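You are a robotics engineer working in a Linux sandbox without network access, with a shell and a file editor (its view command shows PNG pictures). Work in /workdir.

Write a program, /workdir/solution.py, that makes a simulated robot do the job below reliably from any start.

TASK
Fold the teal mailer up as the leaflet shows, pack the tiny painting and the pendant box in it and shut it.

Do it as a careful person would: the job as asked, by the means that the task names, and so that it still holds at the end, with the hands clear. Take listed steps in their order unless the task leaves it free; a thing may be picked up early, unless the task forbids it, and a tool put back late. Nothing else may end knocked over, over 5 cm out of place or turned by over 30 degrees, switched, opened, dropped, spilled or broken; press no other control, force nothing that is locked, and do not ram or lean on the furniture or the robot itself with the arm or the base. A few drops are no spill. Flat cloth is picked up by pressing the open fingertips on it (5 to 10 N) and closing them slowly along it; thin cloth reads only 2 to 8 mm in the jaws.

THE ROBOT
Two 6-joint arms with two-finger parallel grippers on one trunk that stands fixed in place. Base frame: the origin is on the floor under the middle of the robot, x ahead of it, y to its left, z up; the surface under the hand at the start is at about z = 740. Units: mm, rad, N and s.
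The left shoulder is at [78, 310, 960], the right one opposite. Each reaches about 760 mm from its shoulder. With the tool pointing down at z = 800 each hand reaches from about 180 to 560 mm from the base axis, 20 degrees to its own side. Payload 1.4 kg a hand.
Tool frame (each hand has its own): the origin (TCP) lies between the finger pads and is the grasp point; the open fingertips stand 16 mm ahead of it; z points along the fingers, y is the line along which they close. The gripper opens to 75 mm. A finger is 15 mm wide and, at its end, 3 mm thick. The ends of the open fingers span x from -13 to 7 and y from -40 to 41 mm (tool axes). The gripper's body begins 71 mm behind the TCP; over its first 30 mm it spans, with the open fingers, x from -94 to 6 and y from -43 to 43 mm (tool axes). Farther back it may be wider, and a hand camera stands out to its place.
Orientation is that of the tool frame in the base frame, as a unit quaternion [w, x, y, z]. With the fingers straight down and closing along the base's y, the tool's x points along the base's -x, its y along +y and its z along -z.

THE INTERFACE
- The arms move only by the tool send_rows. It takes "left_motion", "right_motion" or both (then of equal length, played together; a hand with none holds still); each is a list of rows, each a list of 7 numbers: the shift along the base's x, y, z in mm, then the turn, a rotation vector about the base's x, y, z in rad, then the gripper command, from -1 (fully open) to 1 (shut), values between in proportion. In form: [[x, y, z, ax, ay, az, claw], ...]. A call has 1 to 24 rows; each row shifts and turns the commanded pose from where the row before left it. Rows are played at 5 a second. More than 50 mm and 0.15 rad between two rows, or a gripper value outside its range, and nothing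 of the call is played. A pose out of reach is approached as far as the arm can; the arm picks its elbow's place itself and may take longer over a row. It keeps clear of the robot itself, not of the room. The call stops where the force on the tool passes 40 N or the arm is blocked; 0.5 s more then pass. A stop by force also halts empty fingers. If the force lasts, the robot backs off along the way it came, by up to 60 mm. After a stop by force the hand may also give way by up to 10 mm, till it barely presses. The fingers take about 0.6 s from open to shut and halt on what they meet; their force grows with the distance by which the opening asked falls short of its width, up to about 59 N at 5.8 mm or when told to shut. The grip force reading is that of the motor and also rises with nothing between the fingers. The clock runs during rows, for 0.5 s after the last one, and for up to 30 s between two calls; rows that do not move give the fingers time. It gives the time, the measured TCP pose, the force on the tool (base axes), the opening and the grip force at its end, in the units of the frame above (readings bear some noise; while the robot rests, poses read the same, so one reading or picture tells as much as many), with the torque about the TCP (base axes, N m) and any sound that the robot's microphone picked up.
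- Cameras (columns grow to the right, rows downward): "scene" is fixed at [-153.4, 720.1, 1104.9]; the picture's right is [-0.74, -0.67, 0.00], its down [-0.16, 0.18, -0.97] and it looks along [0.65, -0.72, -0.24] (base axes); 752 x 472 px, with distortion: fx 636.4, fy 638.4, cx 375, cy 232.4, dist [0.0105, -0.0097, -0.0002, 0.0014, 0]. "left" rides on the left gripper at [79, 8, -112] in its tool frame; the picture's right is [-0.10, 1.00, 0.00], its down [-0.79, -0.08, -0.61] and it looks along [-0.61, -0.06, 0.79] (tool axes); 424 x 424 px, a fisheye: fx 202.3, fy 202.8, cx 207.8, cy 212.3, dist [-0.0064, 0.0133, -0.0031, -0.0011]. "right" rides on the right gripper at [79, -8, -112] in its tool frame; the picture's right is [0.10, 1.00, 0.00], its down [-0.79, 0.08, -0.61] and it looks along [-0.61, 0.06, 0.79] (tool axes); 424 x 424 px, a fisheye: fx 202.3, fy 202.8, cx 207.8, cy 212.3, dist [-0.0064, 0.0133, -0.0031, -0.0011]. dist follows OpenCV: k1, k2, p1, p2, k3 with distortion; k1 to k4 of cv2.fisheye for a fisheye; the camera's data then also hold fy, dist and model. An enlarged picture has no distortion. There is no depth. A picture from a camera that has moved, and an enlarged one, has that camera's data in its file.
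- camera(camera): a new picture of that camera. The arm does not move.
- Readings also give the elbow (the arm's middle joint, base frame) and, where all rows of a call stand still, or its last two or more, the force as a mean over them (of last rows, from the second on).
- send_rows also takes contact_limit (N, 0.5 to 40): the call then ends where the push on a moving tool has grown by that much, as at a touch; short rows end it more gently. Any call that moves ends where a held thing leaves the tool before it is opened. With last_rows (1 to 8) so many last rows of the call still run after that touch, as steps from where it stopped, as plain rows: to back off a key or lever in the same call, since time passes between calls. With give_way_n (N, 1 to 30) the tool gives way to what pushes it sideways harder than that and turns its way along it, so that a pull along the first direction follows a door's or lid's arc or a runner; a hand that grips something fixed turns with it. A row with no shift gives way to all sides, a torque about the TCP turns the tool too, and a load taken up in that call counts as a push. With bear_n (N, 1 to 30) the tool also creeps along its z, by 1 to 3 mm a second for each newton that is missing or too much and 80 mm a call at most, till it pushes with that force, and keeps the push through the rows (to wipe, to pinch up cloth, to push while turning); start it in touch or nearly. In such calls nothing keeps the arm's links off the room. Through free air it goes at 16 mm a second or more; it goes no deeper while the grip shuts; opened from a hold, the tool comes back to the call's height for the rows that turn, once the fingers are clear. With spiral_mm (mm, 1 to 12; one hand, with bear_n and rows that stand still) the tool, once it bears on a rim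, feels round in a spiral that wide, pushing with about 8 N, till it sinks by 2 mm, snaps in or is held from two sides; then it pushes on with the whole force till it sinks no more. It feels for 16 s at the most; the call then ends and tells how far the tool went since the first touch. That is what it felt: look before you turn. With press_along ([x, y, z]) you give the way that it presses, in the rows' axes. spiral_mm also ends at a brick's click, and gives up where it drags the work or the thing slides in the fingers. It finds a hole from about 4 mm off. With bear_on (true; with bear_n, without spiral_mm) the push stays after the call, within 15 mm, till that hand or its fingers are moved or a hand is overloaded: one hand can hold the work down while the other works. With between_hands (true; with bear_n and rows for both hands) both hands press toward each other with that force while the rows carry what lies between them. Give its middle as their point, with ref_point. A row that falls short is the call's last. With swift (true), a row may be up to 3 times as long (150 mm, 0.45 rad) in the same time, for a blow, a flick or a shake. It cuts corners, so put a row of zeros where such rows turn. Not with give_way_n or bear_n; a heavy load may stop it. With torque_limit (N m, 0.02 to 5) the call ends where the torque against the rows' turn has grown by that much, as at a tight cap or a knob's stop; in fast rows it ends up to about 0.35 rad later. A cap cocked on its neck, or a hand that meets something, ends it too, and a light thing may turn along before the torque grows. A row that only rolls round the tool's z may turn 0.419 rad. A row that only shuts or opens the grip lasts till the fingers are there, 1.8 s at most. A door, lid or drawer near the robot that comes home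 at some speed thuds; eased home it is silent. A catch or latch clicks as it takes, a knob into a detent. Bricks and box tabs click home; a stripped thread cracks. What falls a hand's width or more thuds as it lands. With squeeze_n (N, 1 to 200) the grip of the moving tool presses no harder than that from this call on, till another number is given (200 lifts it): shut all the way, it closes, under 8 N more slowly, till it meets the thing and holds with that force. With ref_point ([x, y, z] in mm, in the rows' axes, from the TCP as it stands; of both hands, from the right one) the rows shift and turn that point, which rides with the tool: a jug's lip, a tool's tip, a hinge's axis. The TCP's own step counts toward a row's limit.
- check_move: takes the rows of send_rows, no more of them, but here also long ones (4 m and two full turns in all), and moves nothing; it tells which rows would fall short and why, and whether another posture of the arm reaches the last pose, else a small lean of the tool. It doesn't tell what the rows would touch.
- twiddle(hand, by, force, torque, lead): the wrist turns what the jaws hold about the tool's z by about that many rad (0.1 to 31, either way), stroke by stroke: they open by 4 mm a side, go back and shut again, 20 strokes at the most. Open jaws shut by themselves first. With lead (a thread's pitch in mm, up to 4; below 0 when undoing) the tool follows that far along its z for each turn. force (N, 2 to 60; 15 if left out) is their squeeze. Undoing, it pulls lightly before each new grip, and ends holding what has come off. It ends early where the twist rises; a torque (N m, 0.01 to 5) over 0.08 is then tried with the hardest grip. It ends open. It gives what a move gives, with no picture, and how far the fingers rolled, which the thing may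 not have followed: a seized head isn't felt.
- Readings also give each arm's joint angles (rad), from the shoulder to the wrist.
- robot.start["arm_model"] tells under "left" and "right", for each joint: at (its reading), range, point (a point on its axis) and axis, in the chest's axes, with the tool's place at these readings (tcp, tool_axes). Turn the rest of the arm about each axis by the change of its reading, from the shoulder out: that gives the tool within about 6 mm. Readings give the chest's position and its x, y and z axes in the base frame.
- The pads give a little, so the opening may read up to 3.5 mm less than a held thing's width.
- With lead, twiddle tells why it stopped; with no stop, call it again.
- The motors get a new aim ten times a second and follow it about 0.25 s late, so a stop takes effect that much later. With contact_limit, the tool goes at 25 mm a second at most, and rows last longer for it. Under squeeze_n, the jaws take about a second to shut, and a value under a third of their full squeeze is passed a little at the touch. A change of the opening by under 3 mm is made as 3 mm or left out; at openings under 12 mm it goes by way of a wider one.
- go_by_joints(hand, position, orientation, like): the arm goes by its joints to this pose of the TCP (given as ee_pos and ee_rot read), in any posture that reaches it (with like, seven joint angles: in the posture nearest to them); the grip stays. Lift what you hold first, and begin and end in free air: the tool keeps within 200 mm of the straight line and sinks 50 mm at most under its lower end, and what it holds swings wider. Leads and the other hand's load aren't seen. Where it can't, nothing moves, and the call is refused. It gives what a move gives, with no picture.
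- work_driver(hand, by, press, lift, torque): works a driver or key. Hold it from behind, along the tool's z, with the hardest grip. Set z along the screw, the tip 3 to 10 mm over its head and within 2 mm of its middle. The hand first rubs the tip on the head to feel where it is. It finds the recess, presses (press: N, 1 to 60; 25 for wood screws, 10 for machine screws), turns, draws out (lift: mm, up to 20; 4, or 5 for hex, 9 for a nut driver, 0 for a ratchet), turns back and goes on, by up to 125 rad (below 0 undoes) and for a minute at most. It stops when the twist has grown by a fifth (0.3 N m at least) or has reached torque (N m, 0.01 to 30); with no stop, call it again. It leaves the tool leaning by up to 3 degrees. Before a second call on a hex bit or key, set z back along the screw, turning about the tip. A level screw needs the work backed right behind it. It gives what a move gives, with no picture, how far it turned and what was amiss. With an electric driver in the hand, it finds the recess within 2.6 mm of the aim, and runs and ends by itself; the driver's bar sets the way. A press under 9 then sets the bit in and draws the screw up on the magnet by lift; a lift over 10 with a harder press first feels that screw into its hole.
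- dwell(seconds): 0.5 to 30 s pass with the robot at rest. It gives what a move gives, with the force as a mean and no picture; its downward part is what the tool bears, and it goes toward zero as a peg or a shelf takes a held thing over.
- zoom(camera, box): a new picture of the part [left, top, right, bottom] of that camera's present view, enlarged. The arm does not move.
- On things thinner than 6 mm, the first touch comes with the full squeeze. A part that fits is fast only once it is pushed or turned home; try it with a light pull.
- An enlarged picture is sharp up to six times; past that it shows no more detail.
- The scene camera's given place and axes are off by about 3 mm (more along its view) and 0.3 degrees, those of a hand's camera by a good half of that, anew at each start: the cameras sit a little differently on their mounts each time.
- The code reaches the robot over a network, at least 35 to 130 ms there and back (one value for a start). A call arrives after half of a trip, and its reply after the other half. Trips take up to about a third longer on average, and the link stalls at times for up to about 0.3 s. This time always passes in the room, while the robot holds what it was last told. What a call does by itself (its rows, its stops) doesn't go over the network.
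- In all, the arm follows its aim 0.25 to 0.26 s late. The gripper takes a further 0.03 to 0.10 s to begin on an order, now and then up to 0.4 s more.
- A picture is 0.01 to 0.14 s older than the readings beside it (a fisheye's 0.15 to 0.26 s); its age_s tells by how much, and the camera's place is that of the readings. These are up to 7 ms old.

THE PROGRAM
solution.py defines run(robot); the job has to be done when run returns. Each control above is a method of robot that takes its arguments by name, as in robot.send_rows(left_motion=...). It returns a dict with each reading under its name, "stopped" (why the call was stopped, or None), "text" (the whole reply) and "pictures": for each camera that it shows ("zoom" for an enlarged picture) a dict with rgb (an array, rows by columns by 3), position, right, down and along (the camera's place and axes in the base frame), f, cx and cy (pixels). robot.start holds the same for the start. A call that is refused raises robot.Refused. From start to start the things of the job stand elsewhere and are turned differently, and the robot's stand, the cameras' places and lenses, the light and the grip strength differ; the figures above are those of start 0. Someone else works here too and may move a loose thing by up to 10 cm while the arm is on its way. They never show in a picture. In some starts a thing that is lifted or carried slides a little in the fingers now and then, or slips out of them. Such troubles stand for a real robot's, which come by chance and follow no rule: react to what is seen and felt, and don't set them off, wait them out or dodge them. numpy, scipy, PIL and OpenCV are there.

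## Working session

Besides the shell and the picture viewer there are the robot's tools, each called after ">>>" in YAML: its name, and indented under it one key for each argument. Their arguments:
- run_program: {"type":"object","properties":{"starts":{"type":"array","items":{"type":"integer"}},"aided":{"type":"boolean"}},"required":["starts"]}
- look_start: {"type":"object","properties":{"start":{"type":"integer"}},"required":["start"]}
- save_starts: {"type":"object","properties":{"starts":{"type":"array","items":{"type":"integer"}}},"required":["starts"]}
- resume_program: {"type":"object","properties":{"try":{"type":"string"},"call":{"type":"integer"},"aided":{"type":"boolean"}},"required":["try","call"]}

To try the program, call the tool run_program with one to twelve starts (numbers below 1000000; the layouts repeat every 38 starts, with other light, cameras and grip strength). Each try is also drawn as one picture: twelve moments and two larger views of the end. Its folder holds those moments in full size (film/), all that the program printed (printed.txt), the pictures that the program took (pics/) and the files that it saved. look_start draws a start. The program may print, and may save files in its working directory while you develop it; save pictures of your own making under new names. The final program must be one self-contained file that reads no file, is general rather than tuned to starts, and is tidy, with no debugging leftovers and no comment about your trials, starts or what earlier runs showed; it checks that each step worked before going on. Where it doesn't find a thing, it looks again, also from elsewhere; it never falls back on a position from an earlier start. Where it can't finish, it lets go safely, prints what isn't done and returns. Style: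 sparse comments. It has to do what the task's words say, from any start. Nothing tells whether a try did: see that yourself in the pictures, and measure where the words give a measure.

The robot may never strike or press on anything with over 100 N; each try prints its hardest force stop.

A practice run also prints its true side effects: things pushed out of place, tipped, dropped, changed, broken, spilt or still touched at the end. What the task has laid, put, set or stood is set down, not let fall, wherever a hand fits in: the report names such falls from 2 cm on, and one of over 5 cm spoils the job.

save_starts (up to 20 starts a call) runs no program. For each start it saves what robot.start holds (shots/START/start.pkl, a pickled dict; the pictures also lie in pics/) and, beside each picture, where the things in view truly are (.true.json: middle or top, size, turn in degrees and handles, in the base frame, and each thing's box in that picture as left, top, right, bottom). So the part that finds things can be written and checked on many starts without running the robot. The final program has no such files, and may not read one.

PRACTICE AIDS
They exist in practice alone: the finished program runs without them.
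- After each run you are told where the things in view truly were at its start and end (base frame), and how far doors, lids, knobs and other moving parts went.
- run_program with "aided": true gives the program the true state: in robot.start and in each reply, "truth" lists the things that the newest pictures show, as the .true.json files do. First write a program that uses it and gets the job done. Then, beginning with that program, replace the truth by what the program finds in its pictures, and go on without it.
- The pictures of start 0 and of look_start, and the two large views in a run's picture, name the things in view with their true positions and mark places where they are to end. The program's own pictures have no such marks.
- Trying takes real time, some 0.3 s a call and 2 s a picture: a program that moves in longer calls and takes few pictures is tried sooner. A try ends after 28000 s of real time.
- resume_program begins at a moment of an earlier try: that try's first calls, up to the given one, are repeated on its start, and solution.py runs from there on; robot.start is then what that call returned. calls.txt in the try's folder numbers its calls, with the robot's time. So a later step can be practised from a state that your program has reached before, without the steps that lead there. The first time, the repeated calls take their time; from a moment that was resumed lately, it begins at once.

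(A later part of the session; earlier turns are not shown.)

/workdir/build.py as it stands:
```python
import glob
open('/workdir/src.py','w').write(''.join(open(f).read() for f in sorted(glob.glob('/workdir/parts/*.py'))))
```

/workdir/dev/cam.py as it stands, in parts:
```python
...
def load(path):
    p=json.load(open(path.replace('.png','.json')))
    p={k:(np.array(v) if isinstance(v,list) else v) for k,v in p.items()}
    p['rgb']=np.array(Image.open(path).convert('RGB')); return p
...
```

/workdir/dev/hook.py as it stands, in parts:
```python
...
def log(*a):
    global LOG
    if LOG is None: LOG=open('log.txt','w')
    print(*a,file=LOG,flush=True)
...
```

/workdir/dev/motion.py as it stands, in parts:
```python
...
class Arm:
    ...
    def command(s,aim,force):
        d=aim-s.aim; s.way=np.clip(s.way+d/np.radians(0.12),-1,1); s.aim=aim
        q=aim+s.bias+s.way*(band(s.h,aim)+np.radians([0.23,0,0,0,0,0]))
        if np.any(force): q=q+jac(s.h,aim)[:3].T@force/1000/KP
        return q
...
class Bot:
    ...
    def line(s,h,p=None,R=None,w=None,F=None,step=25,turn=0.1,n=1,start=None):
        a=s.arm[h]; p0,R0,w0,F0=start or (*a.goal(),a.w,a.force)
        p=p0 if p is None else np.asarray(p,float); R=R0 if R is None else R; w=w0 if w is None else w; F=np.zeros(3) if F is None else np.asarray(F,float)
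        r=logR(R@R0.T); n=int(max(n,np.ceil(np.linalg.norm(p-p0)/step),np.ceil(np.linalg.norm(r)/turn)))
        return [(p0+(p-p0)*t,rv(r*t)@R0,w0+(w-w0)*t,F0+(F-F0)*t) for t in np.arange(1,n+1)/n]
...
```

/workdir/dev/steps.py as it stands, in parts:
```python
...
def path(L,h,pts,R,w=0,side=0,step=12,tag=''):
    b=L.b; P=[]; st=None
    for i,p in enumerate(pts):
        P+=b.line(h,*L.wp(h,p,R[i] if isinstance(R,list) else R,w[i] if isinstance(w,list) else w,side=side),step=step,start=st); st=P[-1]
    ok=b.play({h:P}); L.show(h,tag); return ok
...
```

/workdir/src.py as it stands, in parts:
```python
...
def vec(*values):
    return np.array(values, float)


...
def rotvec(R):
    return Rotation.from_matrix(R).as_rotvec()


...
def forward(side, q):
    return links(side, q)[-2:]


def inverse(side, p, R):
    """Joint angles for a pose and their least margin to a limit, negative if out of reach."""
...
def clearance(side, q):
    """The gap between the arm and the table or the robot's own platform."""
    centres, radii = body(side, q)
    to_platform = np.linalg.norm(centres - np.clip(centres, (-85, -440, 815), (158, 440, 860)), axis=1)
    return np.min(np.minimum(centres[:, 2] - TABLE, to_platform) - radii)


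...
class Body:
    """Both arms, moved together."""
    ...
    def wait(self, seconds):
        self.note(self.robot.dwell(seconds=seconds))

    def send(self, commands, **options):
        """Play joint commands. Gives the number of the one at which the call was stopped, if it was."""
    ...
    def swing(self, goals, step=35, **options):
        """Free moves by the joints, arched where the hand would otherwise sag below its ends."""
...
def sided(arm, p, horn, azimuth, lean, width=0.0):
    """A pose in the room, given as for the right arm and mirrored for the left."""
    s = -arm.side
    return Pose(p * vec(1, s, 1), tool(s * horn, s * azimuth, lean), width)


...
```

```bash
cd /tmp && cat cal6.py; echo -----; cat cal5.py | head -70; echo; cat cal1.py
```

```text
import numpy as np,cv2
A=np.load('/tmp/res.npy'); H=A[A[:,2]==1]; e=H[:,7]; print('hand',len(H),np.median(e),np.median(np.abs(e-np.median(e)))*1.48); Sx=A[A[:,2]==0]; print('scene',np.median(Sx[:,7]),np.median(np.abs(Sx[:,7]))*1.48)
for lo,hi in((-3,-.8),(-.8,-.4),(-.4,-.1),(-.1,.1),(.1,.4),(.4,.8),(.8,3)):
    m=(H[:,9]>lo)&(H[:,9]<hi); print('gz',lo,hi,m.sum(),np.median(e[m]).round(2))
for lo,hi in((0,.4),(.4,.6),(.6,.8),(.8,1.1),(1.1,3)):
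    m=(H[:,8]>lo)&(H[:,8]<hi); print('px/mm',lo,hi,m.sum(),np.median(e[m]).round(2))
rr=np.hypot(H[:,5]-210,H[:,6]-212)
for lo in range(0,220,30): m=(rr>lo)&(rr<lo+30); print('r',lo,m.sum(),np.median(e[m]).round(2))
im=np.full((900,960,3),255,np.uint8); key=np.round(H[:,3:5],0); U,inv=np.unique(key,axis=0,return_inverse=True); b=np.median(e)
for i,u in enumerate(U):
    m=inv.ravel()==i
    if m.sum()<15: continue
    d=np.median((e[m]-b)/H[m,8]); n=H[m,10:12].mean(0); p=np.array([480+2*u[0],620-2*u[1]]); q=p+n*[1,-1]*d*30
    cv2.circle(im,tuple(p.astype(int)),2,(0,0,0),-1); cv2.line(im,tuple(p.astype(int)),tuple(q.astype(int)),(0,0,255) if d>0 else (255,0,0),1)
cv2.imwrite('/tmp/m.png',im)
-----
import sys; sys.path[:0]=['/workdir/dev','/workdir']
import src as S, hook, numpy as np, glob, pickle
from src import *
D=pickle.load(open('/tmp/cal.pkl','rb')); rows=[]
for k in D:
    if k=='48': continue
    R=hook.Replay('/workdir/runs/064_start'+k); job=S.Job(R); box={}
    def cal(shots,blank): box['s']=shots; raise hook.End()
    job.eyes.calibrate=cal; job.eyes.find_blank=lambda s:Mailer(D[k]['T'])
    try: job.survey()
    except hook.End: pass
    T=Mailer(D[k]['T'])
    for i,(sh,r) in enumerate(zip(box['s'],D[k]['rows'])):
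        v=View(sh.picture,r['o'],r['A']); P,pan,g,e=outline_errors(v,T.frames(),4); q=v.project(P); L=(P-T.origin)@T.axes; gn=np.linalg.norm(g[:,:2],axis=1)
        to=v.origin-P; 
        rows.append(np.c_[np.full(len(e),int(k)),np.full(len(e),i),np.full(len(e),sh.arm is not None),L[:,:2],q,e,gn,g[:,2],(g[:,:2]@T.axes[:2,:2])/gn[:,None]])
A=np.vstack(rows); np.save('/tmp/res.npy',A)

import sys; sys.path[:0]=['/workdir/dev','/workdir']
import src as S, hook, numpy as np, glob, pickle, time
from src import *
out={}
for d in sorted(glob.glob('/workdir/runs/064_*')):
    R=hook.Replay(d); job=S.Job(R); box={}
    def cal(self,shots,blank,_c=S.Eyes.calibrate):
        t=time.time(); b,sup=_c(self,shots,blank); box.update(shots=shots,b=b,sup=sup,t=time.time()-t); raise hook.End()
    job.eyes.calibrate=cal.__get__(job.eyes)
    try: job.survey()
    except hook.End: pass
    m=R.truth['teal mailer']; T=Mailer({'x':m['centre'][0],'y':m['centre'][1],'yaw':m['yaw']}); b=box['b']
    rows=[]
    for sh in box['shots']:
        v=job.eyes.view(sh,b.origin); _,(s,),C,ag=align([v],b,{},(25,.08),(10,7,5,4,3,3)); o,A=nudged(v.origin,v.axes,s)
        o,A=T.origin+T.axes@b.axes.T@(o-b.origin),T.axes@b.axes.T@A
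        rows.append(dict(arm=sh.arm and sh.arm.name,q=sh.q,o=o,A=A,C=C,ag=ag,s=s,given=camera_pose(sh.picture)))
    out[d[-2:]]=dict(rows=rows,mounts={a.name:m for a,m in job.eyes.mounts.items()},T=T.values)
    print(d[-2:],box['sup'],round(box['t'],1),np.array([b['x']-T['x'],b['y']-T['y'],wrap(b['yaw']-T['yaw'])]),[int(r['ag']) for r in rows])
pickle.dump(out,open('/tmp/cal.pkl','wb'))
```

```bash
cd /tmp && grep -l "lin.pkl" *.py; cat cal4.py; mkdir -p /workdir/v/tmp && cp /tmp/*.py /tmp/cal.pkl /tmp/lin.pkl /workdir/v/tmp/
```

```text
cal3.py
cal4.py
cal8.py
import numpy as np,pickle
from scipy.optimize import minimize
from scipy.linalg import cho_factor,cho_solve
np.set_printoptions(precision=2,suppress=True,linewidth=200)
data=[d for d in pickle.load(open('/tmp/lin.pkl','rb')) if d['k']!='48']
names=list(data[0]['G']); K=[[d['G'][n]@d['G'][n].T for n in names]+[d['C'],d['Q']] for d in data]; K=[np.array(k) for k in K]
mean=[n for n in names if data[0]['G'][n].shape[1]==1]
def f(ls,out=False):
    v=np.exp(2*ls); nll=0; g=np.zeros(len(v)); Si=[]; A=np.eye(len(mean))/np.array([3 if n[:3] in('bas','len','lat') else 1 for n in mean])**2; b=np.zeros(len(mean)); Fs=[]
    for d,k in zip(data,K):
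        S=np.tensordot(v,k,1)+d['NB']; sc=1/np.sqrt(np.diag(S)); L=np.linalg.cholesky(S*sc*sc[:,None]); I=np.linalg.inv(S*sc*sc[:,None])*sc*sc[:,None]; Si.append(I); nll+=np.log(np.diag(L)).sum()-np.log(sc).sum()
        F=np.hstack([d['G'][n] for n in mean]); Fs.append(F); A+=F.T@I@F; b+=F.T@I@d['y']
    m=np.linalg.solve(A,b)
    for d,k,I,F in zip(data,K,Si,Fs):
        r=d['y']-F@m; a=I@r; nll+=.5*r@a; g+=v*np.tensordot(k,I-np.outer(a,a),2)
    if out: return m,np.sqrt(np.diag(np.linalg.inv(A)))
    return nll,g
x0=np.log([2 if n[:3]=='off' else 1 if n[:3] in('bas','len','lat','mt') else .1 for n in names]+[.5,.05])
r=minimize(f,x0,jac=True,method='L-BFGS-B',bounds=[(-7,3)]*len(x0)); m,sd=f(r.x,True); print(r.fun)
for n,l in zip(names+['C','Q'],r.x): print('%-6s sd %.2f'%(n,np.exp(l)),'mean %.2f +- %.2f'%(m[mean.index(n)],sd[mean.index(n)]) if n in mean else '')
v=np.exp(2*r.x); show=['basex','basey','basez','tiltx','tilty','off1','off2','off4','off5','off6','len2','len3','lat']
print(show)
for d,k in zip(data,K):
    S=np.tensordot(v,k,1)+d['NB']; F=np.hstack([d['G'][n] for n in mean]); a=np.linalg.solve(S,d['y']-F@m)
    print(d['k'],d['h'][0],np.array([(v[names.index(n)]*d['G'][n].T@a)[0]+m[mean.index(n)] for n in show]),(v[names.index('mt')]*d['G']['mt'].T@a).round(1))
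```

```bash
cd /tmp && cat cal3.py; python3 cal8.py 2>&1 | tail -12
```

```text
import sys; sys.path[:0]=['/workdir/dev','/workdir']
from src import *; import pickle, hook
from scipy.optimize import minimize
np.set_printoptions(precision=2,suppress=True,linewidth=200)
D=pickle.load(open('/tmp/cal.pkl','rb'))
def chain(side,q):
    F=[]; R=np.eye(3); p=arm_base(side); F.append((p,R,-side*Z))
    R=matrix(-side*q[0]*Z); p=p+20*R[:,0]; F.append((p,R,R[:,1]))
    R=R@matrix(q[1]*Y); p=p+264*R[:,2]; F.append((p,R,R[:,1]))
    R=R@matrix((q[2]-np.pi/2)*Y); p=p+R@vec(245,0,60); F.append((p,R,R[:,1]))
    R=R@matrix((q[3]-np.pi/2)*Y); p=p-74*R[:,2]; F.append((p,R,side*R[:,0]))
    R=R@matrix(side*(q[4]-np.pi/2)*X); F.append((p,R,side*R[:,2]))
    R=R@matrix(side*q[5]*Z)@DOWN; return F,p+R@WRIST_TO_TIP,R
def torques(F,p,R):
    M=[(1,1.2,(F[1][0]+F[2][0])/2),(2,1.0,(F[2][0]+F[3][0])/2),(3,.45,F[4][0]),(4,.35,F[4][0]+R@vec(0,0,30)),(5,.65,F[4][0]+R@vec(15,0,85))]
    return np.array([sum(m*9.81*np.cross(c-F[j][0],-Z)@F[j][2]/1000 for k,m,c in M if k>=j) for j in range(6)])
def feats(side,q,way,t,M):
    F,p,R=chain(side,q); c=p+R@t; rot=lambda o,a: np.r_[np.cross(a,c-o),a]*np.radians(1); G={}; tau=torques(F,p,R)
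    Jq=[rot(o,a) for o,_,a in F]
    for j in range(6):
        G['off%d'%(j+1)]=[Jq[j]]; G['way%d'%(j+1)]=[Jq[j]*way[j]]
        G['ecc%d'%(j+1)]=[Jq[j]*np.sin(q[j]),Jq[j]*np.cos(q[j])]
        if j: G['tau%d'%(j+1)]=[Jq[j]*tau[j]]; G['sgn%d'%(j+1)]=[Jq[j]*np.tanh(tau[j]/.05)]
    for n,i in zip('xyz',range(3)): G['base'+n]=[np.r_[np.eye(3)[i]*(side if i==1 else 1),0,0,0]]
    G['tiltx']=[rot(F[0][0],X*side)]; G['tilty']=[rot(F[0][0],Y)]
    G['sag']=[rot(F[0][0],F[1][2])*tau[1]]
    G['len2']=[np.r_[unit(F[2][0]-F[1][0]),0,0,0]]; G['len3']=[np.r_[unit(F[3][0]-F[2][0]),0,0,0]]; G['len4']=[np.r_[unit(F[4][0]-F[3][0]),0,0,0]]; G['lat']=[np.r_[side*F[1][2],0,0,0]]
    for j in(1,2,3,4):
        o,Rj,a=F[j]; e=[v for v in Rj.T if abs(v@a)<.5]; G['skew%d'%(j+1)]=[rot(o,v) for v in e]
    m=vec(1,side,1); W=(F[4][0]*m-vec(300,200,1000))/200
    for i in range(3):
        for j in range(3): G['lena'+'xyz'[i]+'xyz'[j]]=[np.r_[np.eye(3)[i]*m*W[j],0,0,0]]
    for i in range(3):
        a=np.eye(3)[i]*(1 if i==1 else side); G['rw'+'xyz'[i]]=[rot(F[4][0],a)]; G['rt'+'xyz'[i]]=[rot(p-16*R[:,2],a)]
        G['tt'+'xyz'[i]]=[rot(p-16*R[:,2],R[:,i]*(1 if i==1 else side))]
    G['len1']=[np.r_[F[1][1][:,0],0,0,0]]
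    for i in range(3): G['lenm'+'xyz'[i]]=[np.r_[R[:,i]*m[i],0,0,0]]
    for j in range(6): G['scl%d'%(j+1)]=[Jq[j]*(q[j]-[.3,.3,2.,.4,1.3,0][j])]
    G['mt']=[np.r_[v,0,0,0] for v in R.T]; G['mr']=[rot(c,v) for v in R.T]
    return G,c,R@M,Jq
data=[]
for k in D:
    tr=pickle.load(open('/workdir/runs/064_start%s/track.pkl'%k,'rb'))
    for h,side in(('left',1),('right',-1)):
        t,M=D[k]['mounts'][h]; rows=[r for r in D[k]['rows'] if r['arm']==h][1:]
        for r in rows:
            e=min(tr,key=lambda e:np.abs(e[h][3]-r['q']).sum()); r['way']=e[h][2]; r['q0']=r['q']+BACKLASH*r['way']
        def res(off):
            o=[]
            for r in rows:
                p,R=forward(side,r['q0']+off); o.append(np.r_[r['o']-p-R@t,rotvec(r['A']@(R@M).T)])
            return np.array(o)
        off=least_squares(lambda x:(res(x)*[1,1,1,300,300,300]).ravel(),np.zeros(6)).x; E=res(off); Gs=[]; y=[]
        for r,e in zip(rows,E):
            G,c,_,Jq=feats(side,r['q0']+off,r['way'],t,M); Gs.append(G); y.append(e+np.array(Jq).T@np.degrees(off))
        T=Mailer(D[k]['T']); nb=np.concatenate([np.c_[np.r_[X,0,0,0]*.3,np.r_[Y,0,0,0]*.3,np.r_[np.cross(Z,r['o']-T.origin),Z]*np.radians(.3)] for r in rows])
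        from scipy.linalg import block_diag
        data.append(dict(k=k,h=h,y=np.concatenate(y),G={n:np.concatenate([np.array(G[n]).T for G in Gs]) for n in Gs[0]},C=block_diag(*[r['C'] for r in rows]),NB=nb@nb.T,Q=block_diag(*[sum(np.outer(G['off%d'%j][0],G['off%d'%j][0]) for j in range(1,7)) for G in Gs])))
pickle.dump(data,open('/tmp/lin.pkl','wb'))
nll -1849 loo [1.77 1.27 1.6 ]
nll -2052 loo [1.31 0.98 1.11]
nll -2216 loo [1.13 0.92 1.19]
   off1=0.19 off4=1.48 mt=1.62 mr=0.21 basex=5.41 basey=3.83 basez=0.90 rwx=0.15 rwy=0.37 rwz=0.06 C=1.01 Q=0.10
   way1=-0.14(0.01) way2=0.01(0.01) way3=0.04(0.02) way4=-0.08(0.02) way5=-0.18(0.02) way6=-0.16(0.02) basex=0.39(1.02) basey=1.68(0.79) basez=-1.48(0.35) rwx=-0.06(0.06) rwy=-0.65(0.09) rwz=0.22(0.04) off2=-0.00(0.06) off3=-0.45(0.08) off4=1.31(0.29) lenmx=0.59(0.35) lenmy=-0.01(0.36) lenmz=-1.63(0.39)
nll -2486 loo [0.83 0.79 0.75]
   off1=0.18 off4=1.48 mt=1.66 mr=0.19 basex=5.38 basey=3.83 basez=0.77 rwx=0.17 rwy=0.40 rwz=0.01 lenaxx=0.68 C=0.61 Q=0.08
   way1=-0.13(0.01) way2=-0.07(0.01) way3=-0.04(0.02) way4=-0.07(0.02) way5=-0.12(0.01) way6=-0.13(0.01) basex=0.90(1.04) basey=1.21(0.81) basez=2.34(0.76) rwx=0.04(0.05) rwy=-0.79(0.09) rwz=0.03(0.08) off2=0.29(0.13) off3=0.27(0.10) off4=0.55(0.30) lenaxx=1.37(0.37) lenaxy=-1.14(0.34) lenaxz=-4.84(0.51) lenayx=-0.23(0.35) lenayy=0.71(0.32) lenayz=1.50(0.50) lenazx=1.78(0.46) lenazy=1.20(0.28) lenazz=1.47(0.44) lenmx=1.10(0.37) lenmy=0.39(0.36) lenmz=-1.66(0.64)
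nll -2564 loo [0.77 0.77 0.63]
   off1=0.19 off4=1.48 mt=1.65 mr=0.21 basex=5.42 basey=3.72 basez=0.79 rwx=0.18 rwy=0.41 rwz=0.01 lenaxx=0.75 C=0.52 Q=0.07
   way1=-0.11(0.01) way2=-0.08(0.01) way3=-0.01(0.02) way4=-0.05(0.02) way5=-0.09(0.02) way6=-0.12(0.01) basex=1.04(1.04) basey=1.58(0.79) basez=3.53(0.75) rwx=-0.09(0.06) rwy=-0.83(0.10) rwz=0.13(0.08) off2=-0.13(0.14) off3=0.26(0.15) off4=0.53(0.30) lenaxx=1.67(0.37) lenaxy=-0.58(0.34) lenaxz=-4.43(0.52) lenayx=-0.03(0.36) lenayy=1.52(0.32) lenayz=0.91(0.49) lenazx=2.88(0.46) lenazy=0.47(0.29) lenazz=1.63(0.45) lenmx=1.47(0.37) lenmy=0.25(0.37) lenmz=-0.35(0.64) sgn5=0.13(0.02) sgn6=0.10(0.02) tau2=0.06(0.01) tau3=0.01(0.02) tau4=0.23(0.06) tau5=-0.03(0.08)
```

```bash
cd /workdir && cat > solution.py <<'EOF'
import sys; sys.path[:0]=['/workdir/dev','/workdir']
import hook, src, pickle, time, traceback, numpy as np
from src import *
def run(robot):
    body=Body(robot); rng=np.random.default_rng(int(abs(robot.start['left_ee_pos'][0]*10))); T=[]
    def ok(arm,q):
        p,R=forward(arm.side,q); B,r=body_(arm.side,q)
        return inverse(arm.side,p,R)[1]>.15 and clearance(arm.side,q)>60 and (B[:,1]*arm.side-r).min()>60 and p[2]<980 and R[2,2]<-.4 and 250<p[0]<560 and (B[:,0]+r).max()<640 and abs(p[1])<450 and np.abs(inverse(arm.side,p,R)[0]-q).max()<1e-3
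    body_=src.body
    body.swing({a:sided(a,vec(380,-300,900),0,180,25) for a in body.arms})
    cur={a:a.command.copy() for a in body.arms}
    for i in range(260):
        n=int(rng.choice([1,2,3,5,8,14])); C={}
        for a in body.arms:
            for k in range(4000):
                amp=np.exp(rng.uniform(np.log(.5),np.log(min(40,5*n)),6))*rng.choice([-1,1],6); q=cur[a]+np.radians(amp)
                if all(ok(a,cur[a]+(q-cur[a])*t) for t in(1,.5)): break
            else: q=cur[a]
            C[a]=[(cur[a]+(q-cur[a])*(k+1)/n,0.) for k in range(n)]; cur[a]=q
        t0=time.time()
        try: body.send(C)
        except Trouble as e: print(i,e); break
        e={a.name:dict(c=np.array([c for c,_ in C[a]]),q=a.q.copy()) for a in body.arms}
        if i%3==0:
            body.wait(float(rng.choice([.5,3])))
            for a in body.arms: e[a.name]['q2']=a.q.copy()
        T.append(e)
    pickle.dump(T,open('fr.pkl','wb'))
EOF
python3 build.py
```

```text
(no output)
```

>>> run_program:
  starts: [5,43,38]

```text
start 5: the program ran to its end; ended at 649 s after 348 calls; force stops 0; side effects: none; picture: runs/065_start5/film.png
truly, at the start (base frame, mm): teal mailer middle [424.0, -20.0, 741.0], turned -95.0 degrees; tiny painting middle [520.0, 312.0, 748.0], turned -130.0 degrees; teal mailer inside top [428.0, -20.0, 743.0], turned -95.0 degrees; pendant box middle [666.0, -204.0, 749.0], turned -121.0 degrees; teal mailer right inner wall middle [408.0, -202.0, 741.0], turned to 0.0 degrees (shut 90.0, open 0.0); teal mailer right wall top middle [411.0, -170.0, 741.0], turned to 0.0 degrees (shut 90.0, open 0.0); teal mailer left inner wall middle [440.0, 162.0, 741.0], turned to 0.0 degrees (shut 90.0, open 0.0); teal mailer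 right front ear middle [333.0, -121.0, 741.0], turned to -0.0 degrees (shut 90.0, open 0.0); teal mailer right outer wall middle [414.0, -137.0, 741.0], turned to -0.0 degrees (shut 90.0, open 0.0); teal mailer left wall top middle [437.0, 130.0, 741.0], turned to 0.0 degrees (shut 90.0, open 0.0); teal mailer left front ear middle [352.0, 96.0, 741.0], turned to -0.0 degrees (shut 90.0, open 0.0)
truly, at the end (base frame, mm): teal mailer middle [424.0, -20.0, 741.0], turned -95.0 degrees; tiny painting middle [520.0, 312.0, 748.0], turned -130.0 degrees; teal mailer inside top [428.0, -20.0, 743.0], turned -95.0 degrees; pendant box middle [666.0, -204.0, 749.0], turned -121.0 degrees; teal mailer right inner wall middle [408.0, -202.0, 741.0], turned to 0.0 degrees (shut 90.0, open 0.0); teal mailer left inner wall middle [440.0, 162.0, 741.0], turned to 0.0 degrees (shut 90.0, open 0.0); teal mailer left wall top middle [437.0, 130.0, 741.0], turned to 0.0 degrees (shut 90.0, open 0.0); teal mailer right wall top middle [411.0, -170.0, 741.0], turned to 0.0 degrees (shut 90.0, open 0.0); teal mailer left front ear middle [352.0, 96.0, 741.0], turned to -0.0 degrees (shut 90.0, open 0.0); teal mailer left outer wall middle [435.0, 98.0, 741.0], turned to -0.0 degrees (shut 90.0, open 0.0); teal mailer right front ear middle [333.0, -121.0, 741.0], turned to -0.0 degrees (shut 90.0, open 0.0); teal mailer right outer wall middle [414.0, -137.0, 741.0], turned to -0.0 degrees (shut 90.0, open 0.0); teal mailer left back ear middle [516.0, 81.0, 741.0], turned to 0.0 degrees (shut 90.0, open 0.0); teal mailer right back ear middle [496.0, -135.0, 741.0], turned to 0.0 degrees (shut 90.0, open 0.0); teal mailer front wall middle [341.0, -13.0, 741.0], turned to 0.0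 degrees (shut 90.0, open 0.0); teal mailer left lid wing middle [598.0, 63.0, 741.0], turned to 0.0 degrees (shut 90.0, open 0.0)
truly, parts that move: teal mailer right inner wall turns from 90 (shut) to 0 (open) degrees: 0 at the start, 0 to 0 on the way, 0 at the end; teal mailer right wall top turns from 90 (shut) to 0 (open) degrees: 0 at the start, 0 to 0 on the way, 0 at the end; teal mailer left inner wall turns from 90 (shut) to 0 (open) degrees: 0 at the start, 0 to 0 on the way, 0 at the end; teal mailer right front ear turns from 90 (shut) to 0 (open) degrees: -0 at the start, -0 to -0 on the way, -0 at the end; teal mailer right outer wall turns from 90 (shut) to 0 (open) degrees: -0 at the start, -0 to -0 on the way, -0 at the end; teal mailer left wall top turns from 90 (shut) to 0 (open) degrees: 0 at the start, 0 to 0 on the way, 0 at the end; teal mailer left front ear turns from 90 (shut) to 0 (open) degrees: -0 at the start, -0 to -0 on the way, -0 at the end; teal mailer right back ear turns from 90 (shut) to 0 (open) degrees: 0 at the start, 0 to 0 on the way, 0 at the end

start 43: the program ran to its end; ended at 639 s after 348 calls; force stops 0; side effects: none; picture: runs/065_start43/film.png
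truly, at the start (base frame, mm): teal mailer middle [424.0, -20.0, 741.0], turned -95.0 degrees; tiny painting middle [520.0, 313.0, 748.0], turned -130.0 degrees; teal mailer inside top [428.0, -20.0, 743.0], turned -95.0 degrees; pendant box middle [666.0, -204.0, 749.0], turned -121.0 degrees; teal mailer right inner wall middle [408.0, -202.0, 741.0], turned to 0.0 degrees (shut 90.0, open 0.0); teal mailer right wall top middle [411.0, -170.0, 741.0], turned to 0.0 degrees (shut 90.0, open 0.0); teal mailer left inner wall middle [440.0, 163.0, 741.0], turned to 0.0 degrees (shut 90.0, open 0.0); teal mailer right outer wall middle [414.0, -137.0, 741.0], turned to -0.0 degrees (shut 90.0, open 0.0); teal mailer right front ear middle [333.0, -121.0, 741.0], turned to -0.0 degrees (shut 90.0, open 0.0)
truly, at the end (base frame, mm): teal mailer middle [424.0, -20.0, 741.0], turned -95.0 degrees; tiny painting middle [520.0, 313.0, 748.0], turned -130.0 degrees; teal mailer inside top [428.0, -20.0, 743.0], turned -95.0 degrees; pendant box middle [666.0, -204.0, 749.0], turned -121.0 degrees; teal mailer right front ear middle [333.0, -121.0, 741.0], turned to -0.0 degrees (shut 90.0, open 0.0); teal mailer right inner wall middle [408.0, -202.0, 741.0], turned to 0.0 degrees (shut 90.0, open 0.0); teal mailer right wall top middle [411.0, -170.0, 741.0], turned to 0.0 degrees (shut 90.0, open 0.0); teal mailer right outer wall middle [414.0, -137.0, 741.0], turned to -0.0 degrees (shut 90.0, open 0.0); teal mailer left inner wall middle [440.0, 163.0, 741.0], turned to 0.0 degrees (shut 90.0, open 0.0); teal mailer front wall middle [341.0, -12.0, 741.0], turned to 0.0 degrees (shut 90.0, open 0.0); teal mailer left wall top middle [437.0, 131.0, 741.0],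 turned to 0.0 degrees (shut 90.0, open 0.0); teal mailer right back ear middle [496.0, -135.0, 741.0], turned to 0.0 degrees (shut 90.0, open 0.0); teal mailer left front ear middle [352.0, 96.0, 741.0], turned to -0.0 degrees (shut 90.0, open 0.0); teal mailer left outer wall middle [435.0, 98.0, 741.0], turned to -0.0 degrees (shut 90.0, open 0.0); teal mailer back wall middle [507.0, -27.0, 741.0], turned to -0.0 degrees (shut 90.0, open 0.0); teal mailer left back ear middle [515.0, 81.0, 741.0], turned to 0.0 degrees (shut 90.0, open 0.0)
truly, parts that move: teal mailer right inner wall turns from 90 (shut) to 0 (open) degrees: 0 at the start, 0 to 0 on the way, 0 at the end; teal mailer right wall top turns from 90 (shut) to 0 (open) degrees: 0 at the start, 0 to 0 on the way, 0 at the end; teal mailer left inner wall turns from 90 (shut) to 0 (open) degrees: 0 at the start, 0 to 0 on the way, 0 at the end; teal mailer right outer wall turns from 90 (shut) to 0 (open) degrees: -0 at the start, -0 to -0 on the way, -0 at the end; teal mailer right front ear turns from 90 (shut) to 0 (open) degrees: -0 at the start, -0 to -0 on the way, -0 at the end; teal mailer left wall top turns from 90 (shut) to 0 (open) degrees: 0 at the start, 0 to 0 on the way, 0 at the end; teal mailer left front ear turns from 90 (shut) to 0 (open) degrees: -0 at the start, -0 to -0 on the way, -0 at the end; teal mailer right back ear turns from 90 (shut) to 0 (open) degrees: 0 at the start, 0 to 0 on the way, 0 at the end

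start 38: the program ran to its end; ended at 626 s after 348 calls; force stops 0; side effects: none; picture: runs/065_start38/film.png
truly, at the start (base frame, mm): teal mailer middle [428.0, -40.0, 741.0], turned -107.0 degrees; tiny painting middle [702.0, 85.0, 748.0], turned -174.0 degrees; teal mailer inside top [432.0, -41.0, 743.0], turned -107.0 degrees; pendant box middle [518.0, -297.0, 749.0], turned 158.0 degrees; teal mailer left front ear middle [382.0, 88.0, 741.0], turned to -0.0 degrees (shut 90.0, open 0.0); teal mailer front wall middle [349.0, -15.0, 741.0], turned to 0.0 degrees (shut 90.0, open 0.0); teal mailer left outer wall middle [463.0, 73.0, 741.0], turned to -0.0 degrees (shut 90.0, open 0.0); teal mailer left wall top middle [473.0, 104.0, 741.0], turned to 0.0 degrees (shut 90.0, open 0.0); teal mailer left inner wall middle [483.0, 135.0, 741.0], turned to 0.0 degrees (shut 90.0, open 0.0); teal mailer right front ear middle [317.0, -119.0, 741.0], turned to -0.0 degrees (shut 90.0, open 0.0); teal mailer left back ear middle [539.0, 39.0, 741.0], turned to 0.0 degrees (shut 90.0, open 0.0); teal mailer back wall middle [508.0, -65.0, 741.0], turned to -0.0 degrees (shut 90.0, open 0.0); teal mailer right outer wall middle [393.0, -153.0, 741.0], turned to -0.0 degrees (shut 90.0, open 0.0); teal mailer right wall top middle [383.0, -184.0, 741.0], turned to 0.0 degrees (shut 90.0, open 0.0); teal mailer left lid wing middle [616.0, 5.0, 741.0], turned to 0.0 degrees (shut 90.0, open 0.0); teal mailer right back ear middle [474.0, -168.0, 741.0], turned to 0.0 degrees (shut 90.0, open 0.0)
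truly, at the end (base frame, mm): teal mailer middle [428.0, -40.0, 741.0], turned -107.0 degrees; tiny painting middle [702.0, 85.0, 748.0], turned -174.0 degrees; teal mailer inside top [432.0, -41.0, 743.0], turned -107.0 degrees; pendant box middle [518.0, -297.0, 749.0], turned 158.0 degrees; teal mailer left front ear middle [382.0, 88.0, 741.0], turned to -0.0 degrees (shut 90.0, open 0.0); teal mailer left inner wall middle [483.0, 135.0, 741.0], turned to 0.0 degrees (shut 90.0, open 0.0); teal mailer left wall top middle [473.0, 104.0, 741.0], turned to 0.0 degrees (shut 90.0, open 0.0); teal mailer left outer wall middle [463.0, 73.0, 741.0], turned to -0.0 degrees (shut 90.0, open 0.0); teal mailer right inner wall middle [374.0, -215.0, 741.0], turned to 0.0 degrees (shut 90.0, open 0.0); teal mailer front wall middle [349.0, -15.0, 741.0], turned to 0.0 degrees (shut 90.0, open 0.0); teal mailer right wall top middle [383.0, -184.0, 741.0], turned to 0.0 degrees (shut 90.0, open 0.0); teal mailer right front ear middle [317.0, -119.0, 741.0], turned to -0.0 degrees (shut 90.0, open 0.0); teal mailer right outer wall middle [393.0, -153.0, 741.0], turned to -0.0 degrees (shut 90.0, open 0.0); teal mailer left back ear middle [539.0, 39.0, 741.0], turned to 0.0 degrees (shut 90.0, open 0.0); teal mailer right back ear middle [474.0, -168.0, 741.0], turned to 0.0 degrees (shut 90.0, open 0.0); teal mailer back wall middle [508.0, -65.0, 741.0], turned to -0.0 degrees (shut 90.0, open 0.0)
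truly, parts that move: teal mailer left front ear turns from 90 (shut) to 0 (open) degrees: -0 at the start, -0 to -0 on the way, -0 at the end; teal mailer front wall turns from 90 (shut) to 0 (open) degrees: 0 at the start, 0 to 0 on the way, 0 at the end; teal mailer left outer wall turns from 90 (shut) to 0 (open) degrees: -0 at the start, -0 to -0 on the way, -0 at the end; teal mailer left wall top turns from 90 (shut) to 0 (open) degrees: 0 at the start, 0 to 0 on the way, 0 at the end; teal mailer left inner wall turns from 90 (shut) to 0 (open) degrees: 0 at the start, 0 to 0 on the way, 0 at the end; teal mailer right front ear turns from 90 (shut) to 0 (open) degrees: -0 at the start, -0 to -0 on the way, -0 at the end; teal mailer left back ear turns from 90 (shut) to 0 (open) degrees: 0 at the start, 0 to 0 on the way, 0 at the end; teal mailer back wall turns from 90 (shut) to 0 (open) degrees: -0 at the start, -0 to -0 on the way, -0 at the end
```

```bash
cd /workdir && cat > /tmp/fr.py <<'EOF'
import sys; sys.path[:0]=['/workdir/dev','/workdir']
from src import *; import pickle,glob
from PIL import Image, ImageDraw
np.set_printoptions(precision=2,suppress=True,linewidth=200)
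W,Hh=330,220
im=Image.new('RGB',(W*6,Hh*4),'white'); dr=ImageDraw.Draw(im)
cols={1:'red',2:'orange',3:'gold',5:'green',8:'blue',14:'black'}
row=0
for d,h in [('5','left'),('5','right'),('43','left'),('38','right')]:
    T=pickle.load(open('runs/065_start%s/fr.pkl'%d,'rb'))
    for j in range(6):
        ox,oy=j*W,row*Hh
        for y in(-2,-1,0,1,2): dr.line([ox+10,oy+110-y*40,ox+W-10,oy+110-y*40],fill='lightgray' if y else 'gray')
        for x in(-40,-10,-4,-1,0,1,4,10,40): X_=ox+165+np.arcsinh(x)*33; dr.line([X_,oy+10,X_,oy+210],fill='lightgray')
        for a,b in zip(T,T[1:]):
            a,b=a[h],b[h]; q0=a.get('q2',a['q']); x=np.degrees(b['c'][-1][j]-q0[j]); y=np.degrees(b['c'][-1][j]-b['q'][j])
            X_,Y_=ox+165+np.arcsinh(x)*33,oy+110-y*40; dr.ellipse([X_-1.5,Y_-1.5,X_+1.5,Y_+1.5],fill=cols[len(b['c'])])
    row+=1
    print(d,h,'dwell change',np.degrees(np.std([t[h]['q2']-t[h]['q'] for t in T if 'q2' in t[h]],0)))
im.save('/tmp/fr.png')
EOF
python3 /tmp/fr.py
```

```text
5 left dwell change [0.06 0.07 0.1  0.32 0.31 0.33]
5 right dwell change [0.07 0.08 0.07 0.37 0.27 0.35]
43 left dwell change [0.07 0.05 0.09 0.27 0.33 0.34]
38 right dwell change [0.09 0.08 0.11 0.27 0.31 0.36]
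```

View /tmp/fr.png

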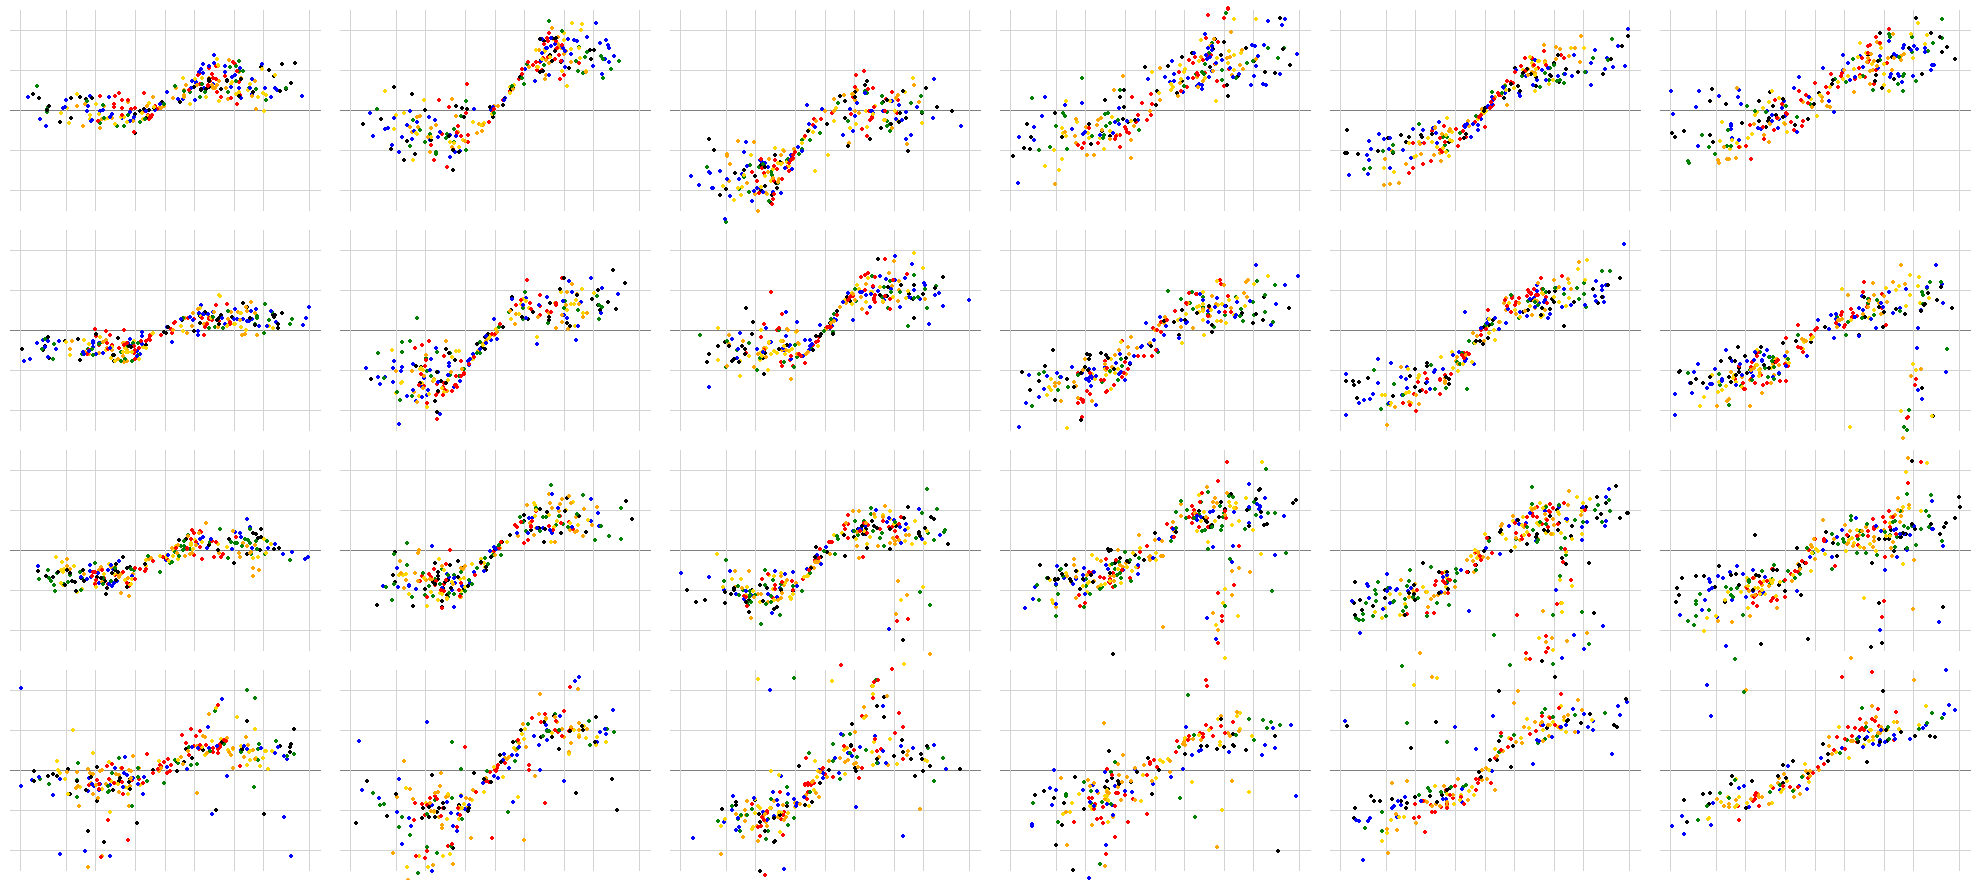

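```bash
cd /workdir && cat > /tmp/fr2.py <<'EOF'
import sys; sys.path[:0]=['/workdir/dev','/workdir']
from src import *; import pickle,glob
from PIL import Image, ImageDraw
np.set_printoptions(precision=2,suppress=True,linewidth=200)
W,Hh=330,150
im=Image.new('RGB',(W*6,Hh*6),'white'); dr=ImageDraw.Draw(im); row=0
B=np.array([.4,.95,.75,.8,1.0,.85]); S=np.array([.8,1.3,1.1,2,2,2.5])
for d in('5','43','38'):
  for h,side in(('left',1),('right',-1)):
    T=pickle.load(open('runs/065_start%s/fr.pkl'%d,'rb')); E=[];P=[]
    for a,b in zip(T,T[1:]):
        a,b=a[h],b[h]; q0=a.get('q2',a['q']); x=np.degrees(b['c'][-1]-q0); y=np.degrees(b['c'][-1]-b['q']); E.append(y-B*np.tanh(x/S))
        p,R=forward(side,b['c'][-1]); p2,R2=forward(side,b['c'][-1]-np.radians(E[-1])); P.append(np.r_[(p-16*R[:,2]-p2+16*R2[:,2])/5,np.degrees(rotvec(R@R2.T))])
    E=np.array(P if len(sys.argv)>1 else E)
    for j in range(6):
        ox,oy=j*W,row*Hh
        for y in(-2,-1,0,1,2): dr.line([ox+10,oy+75-y*30,ox+W-10,oy+75-y*30],fill='lightgray' if y else 'gray')
        for i,y in enumerate(np.clip(E[:,j],-2.3,2.3)): X_,Y_=ox+10+i*1.2,oy+75-y*30; dr.ellipse([X_-1,Y_-1,X_+1,Y_+1],fill='black')
    row+=1
im.save('/tmp/fr.png')
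EOF
python3 /tmp/fr2.py 1; ls runs/065_start43; grep -v "^ *$" runs/065_start43/calls.txt | cut -c1-200 | head -5; grep -c . runs/065_start43/calls.txt; grep -i "reach\|short\|clear" runs/065_start*/calls.txt | cut -c1-250 | head
```

```text
calls.txt
film
film.png
fr.pkl
pics
printed.txt
solution.py
1 2.2 s send_rows
2 3.4 s send_rows
3 4.4 s dwell
4 6.2 s send_rows
5 7.7 s send_rows
348
```

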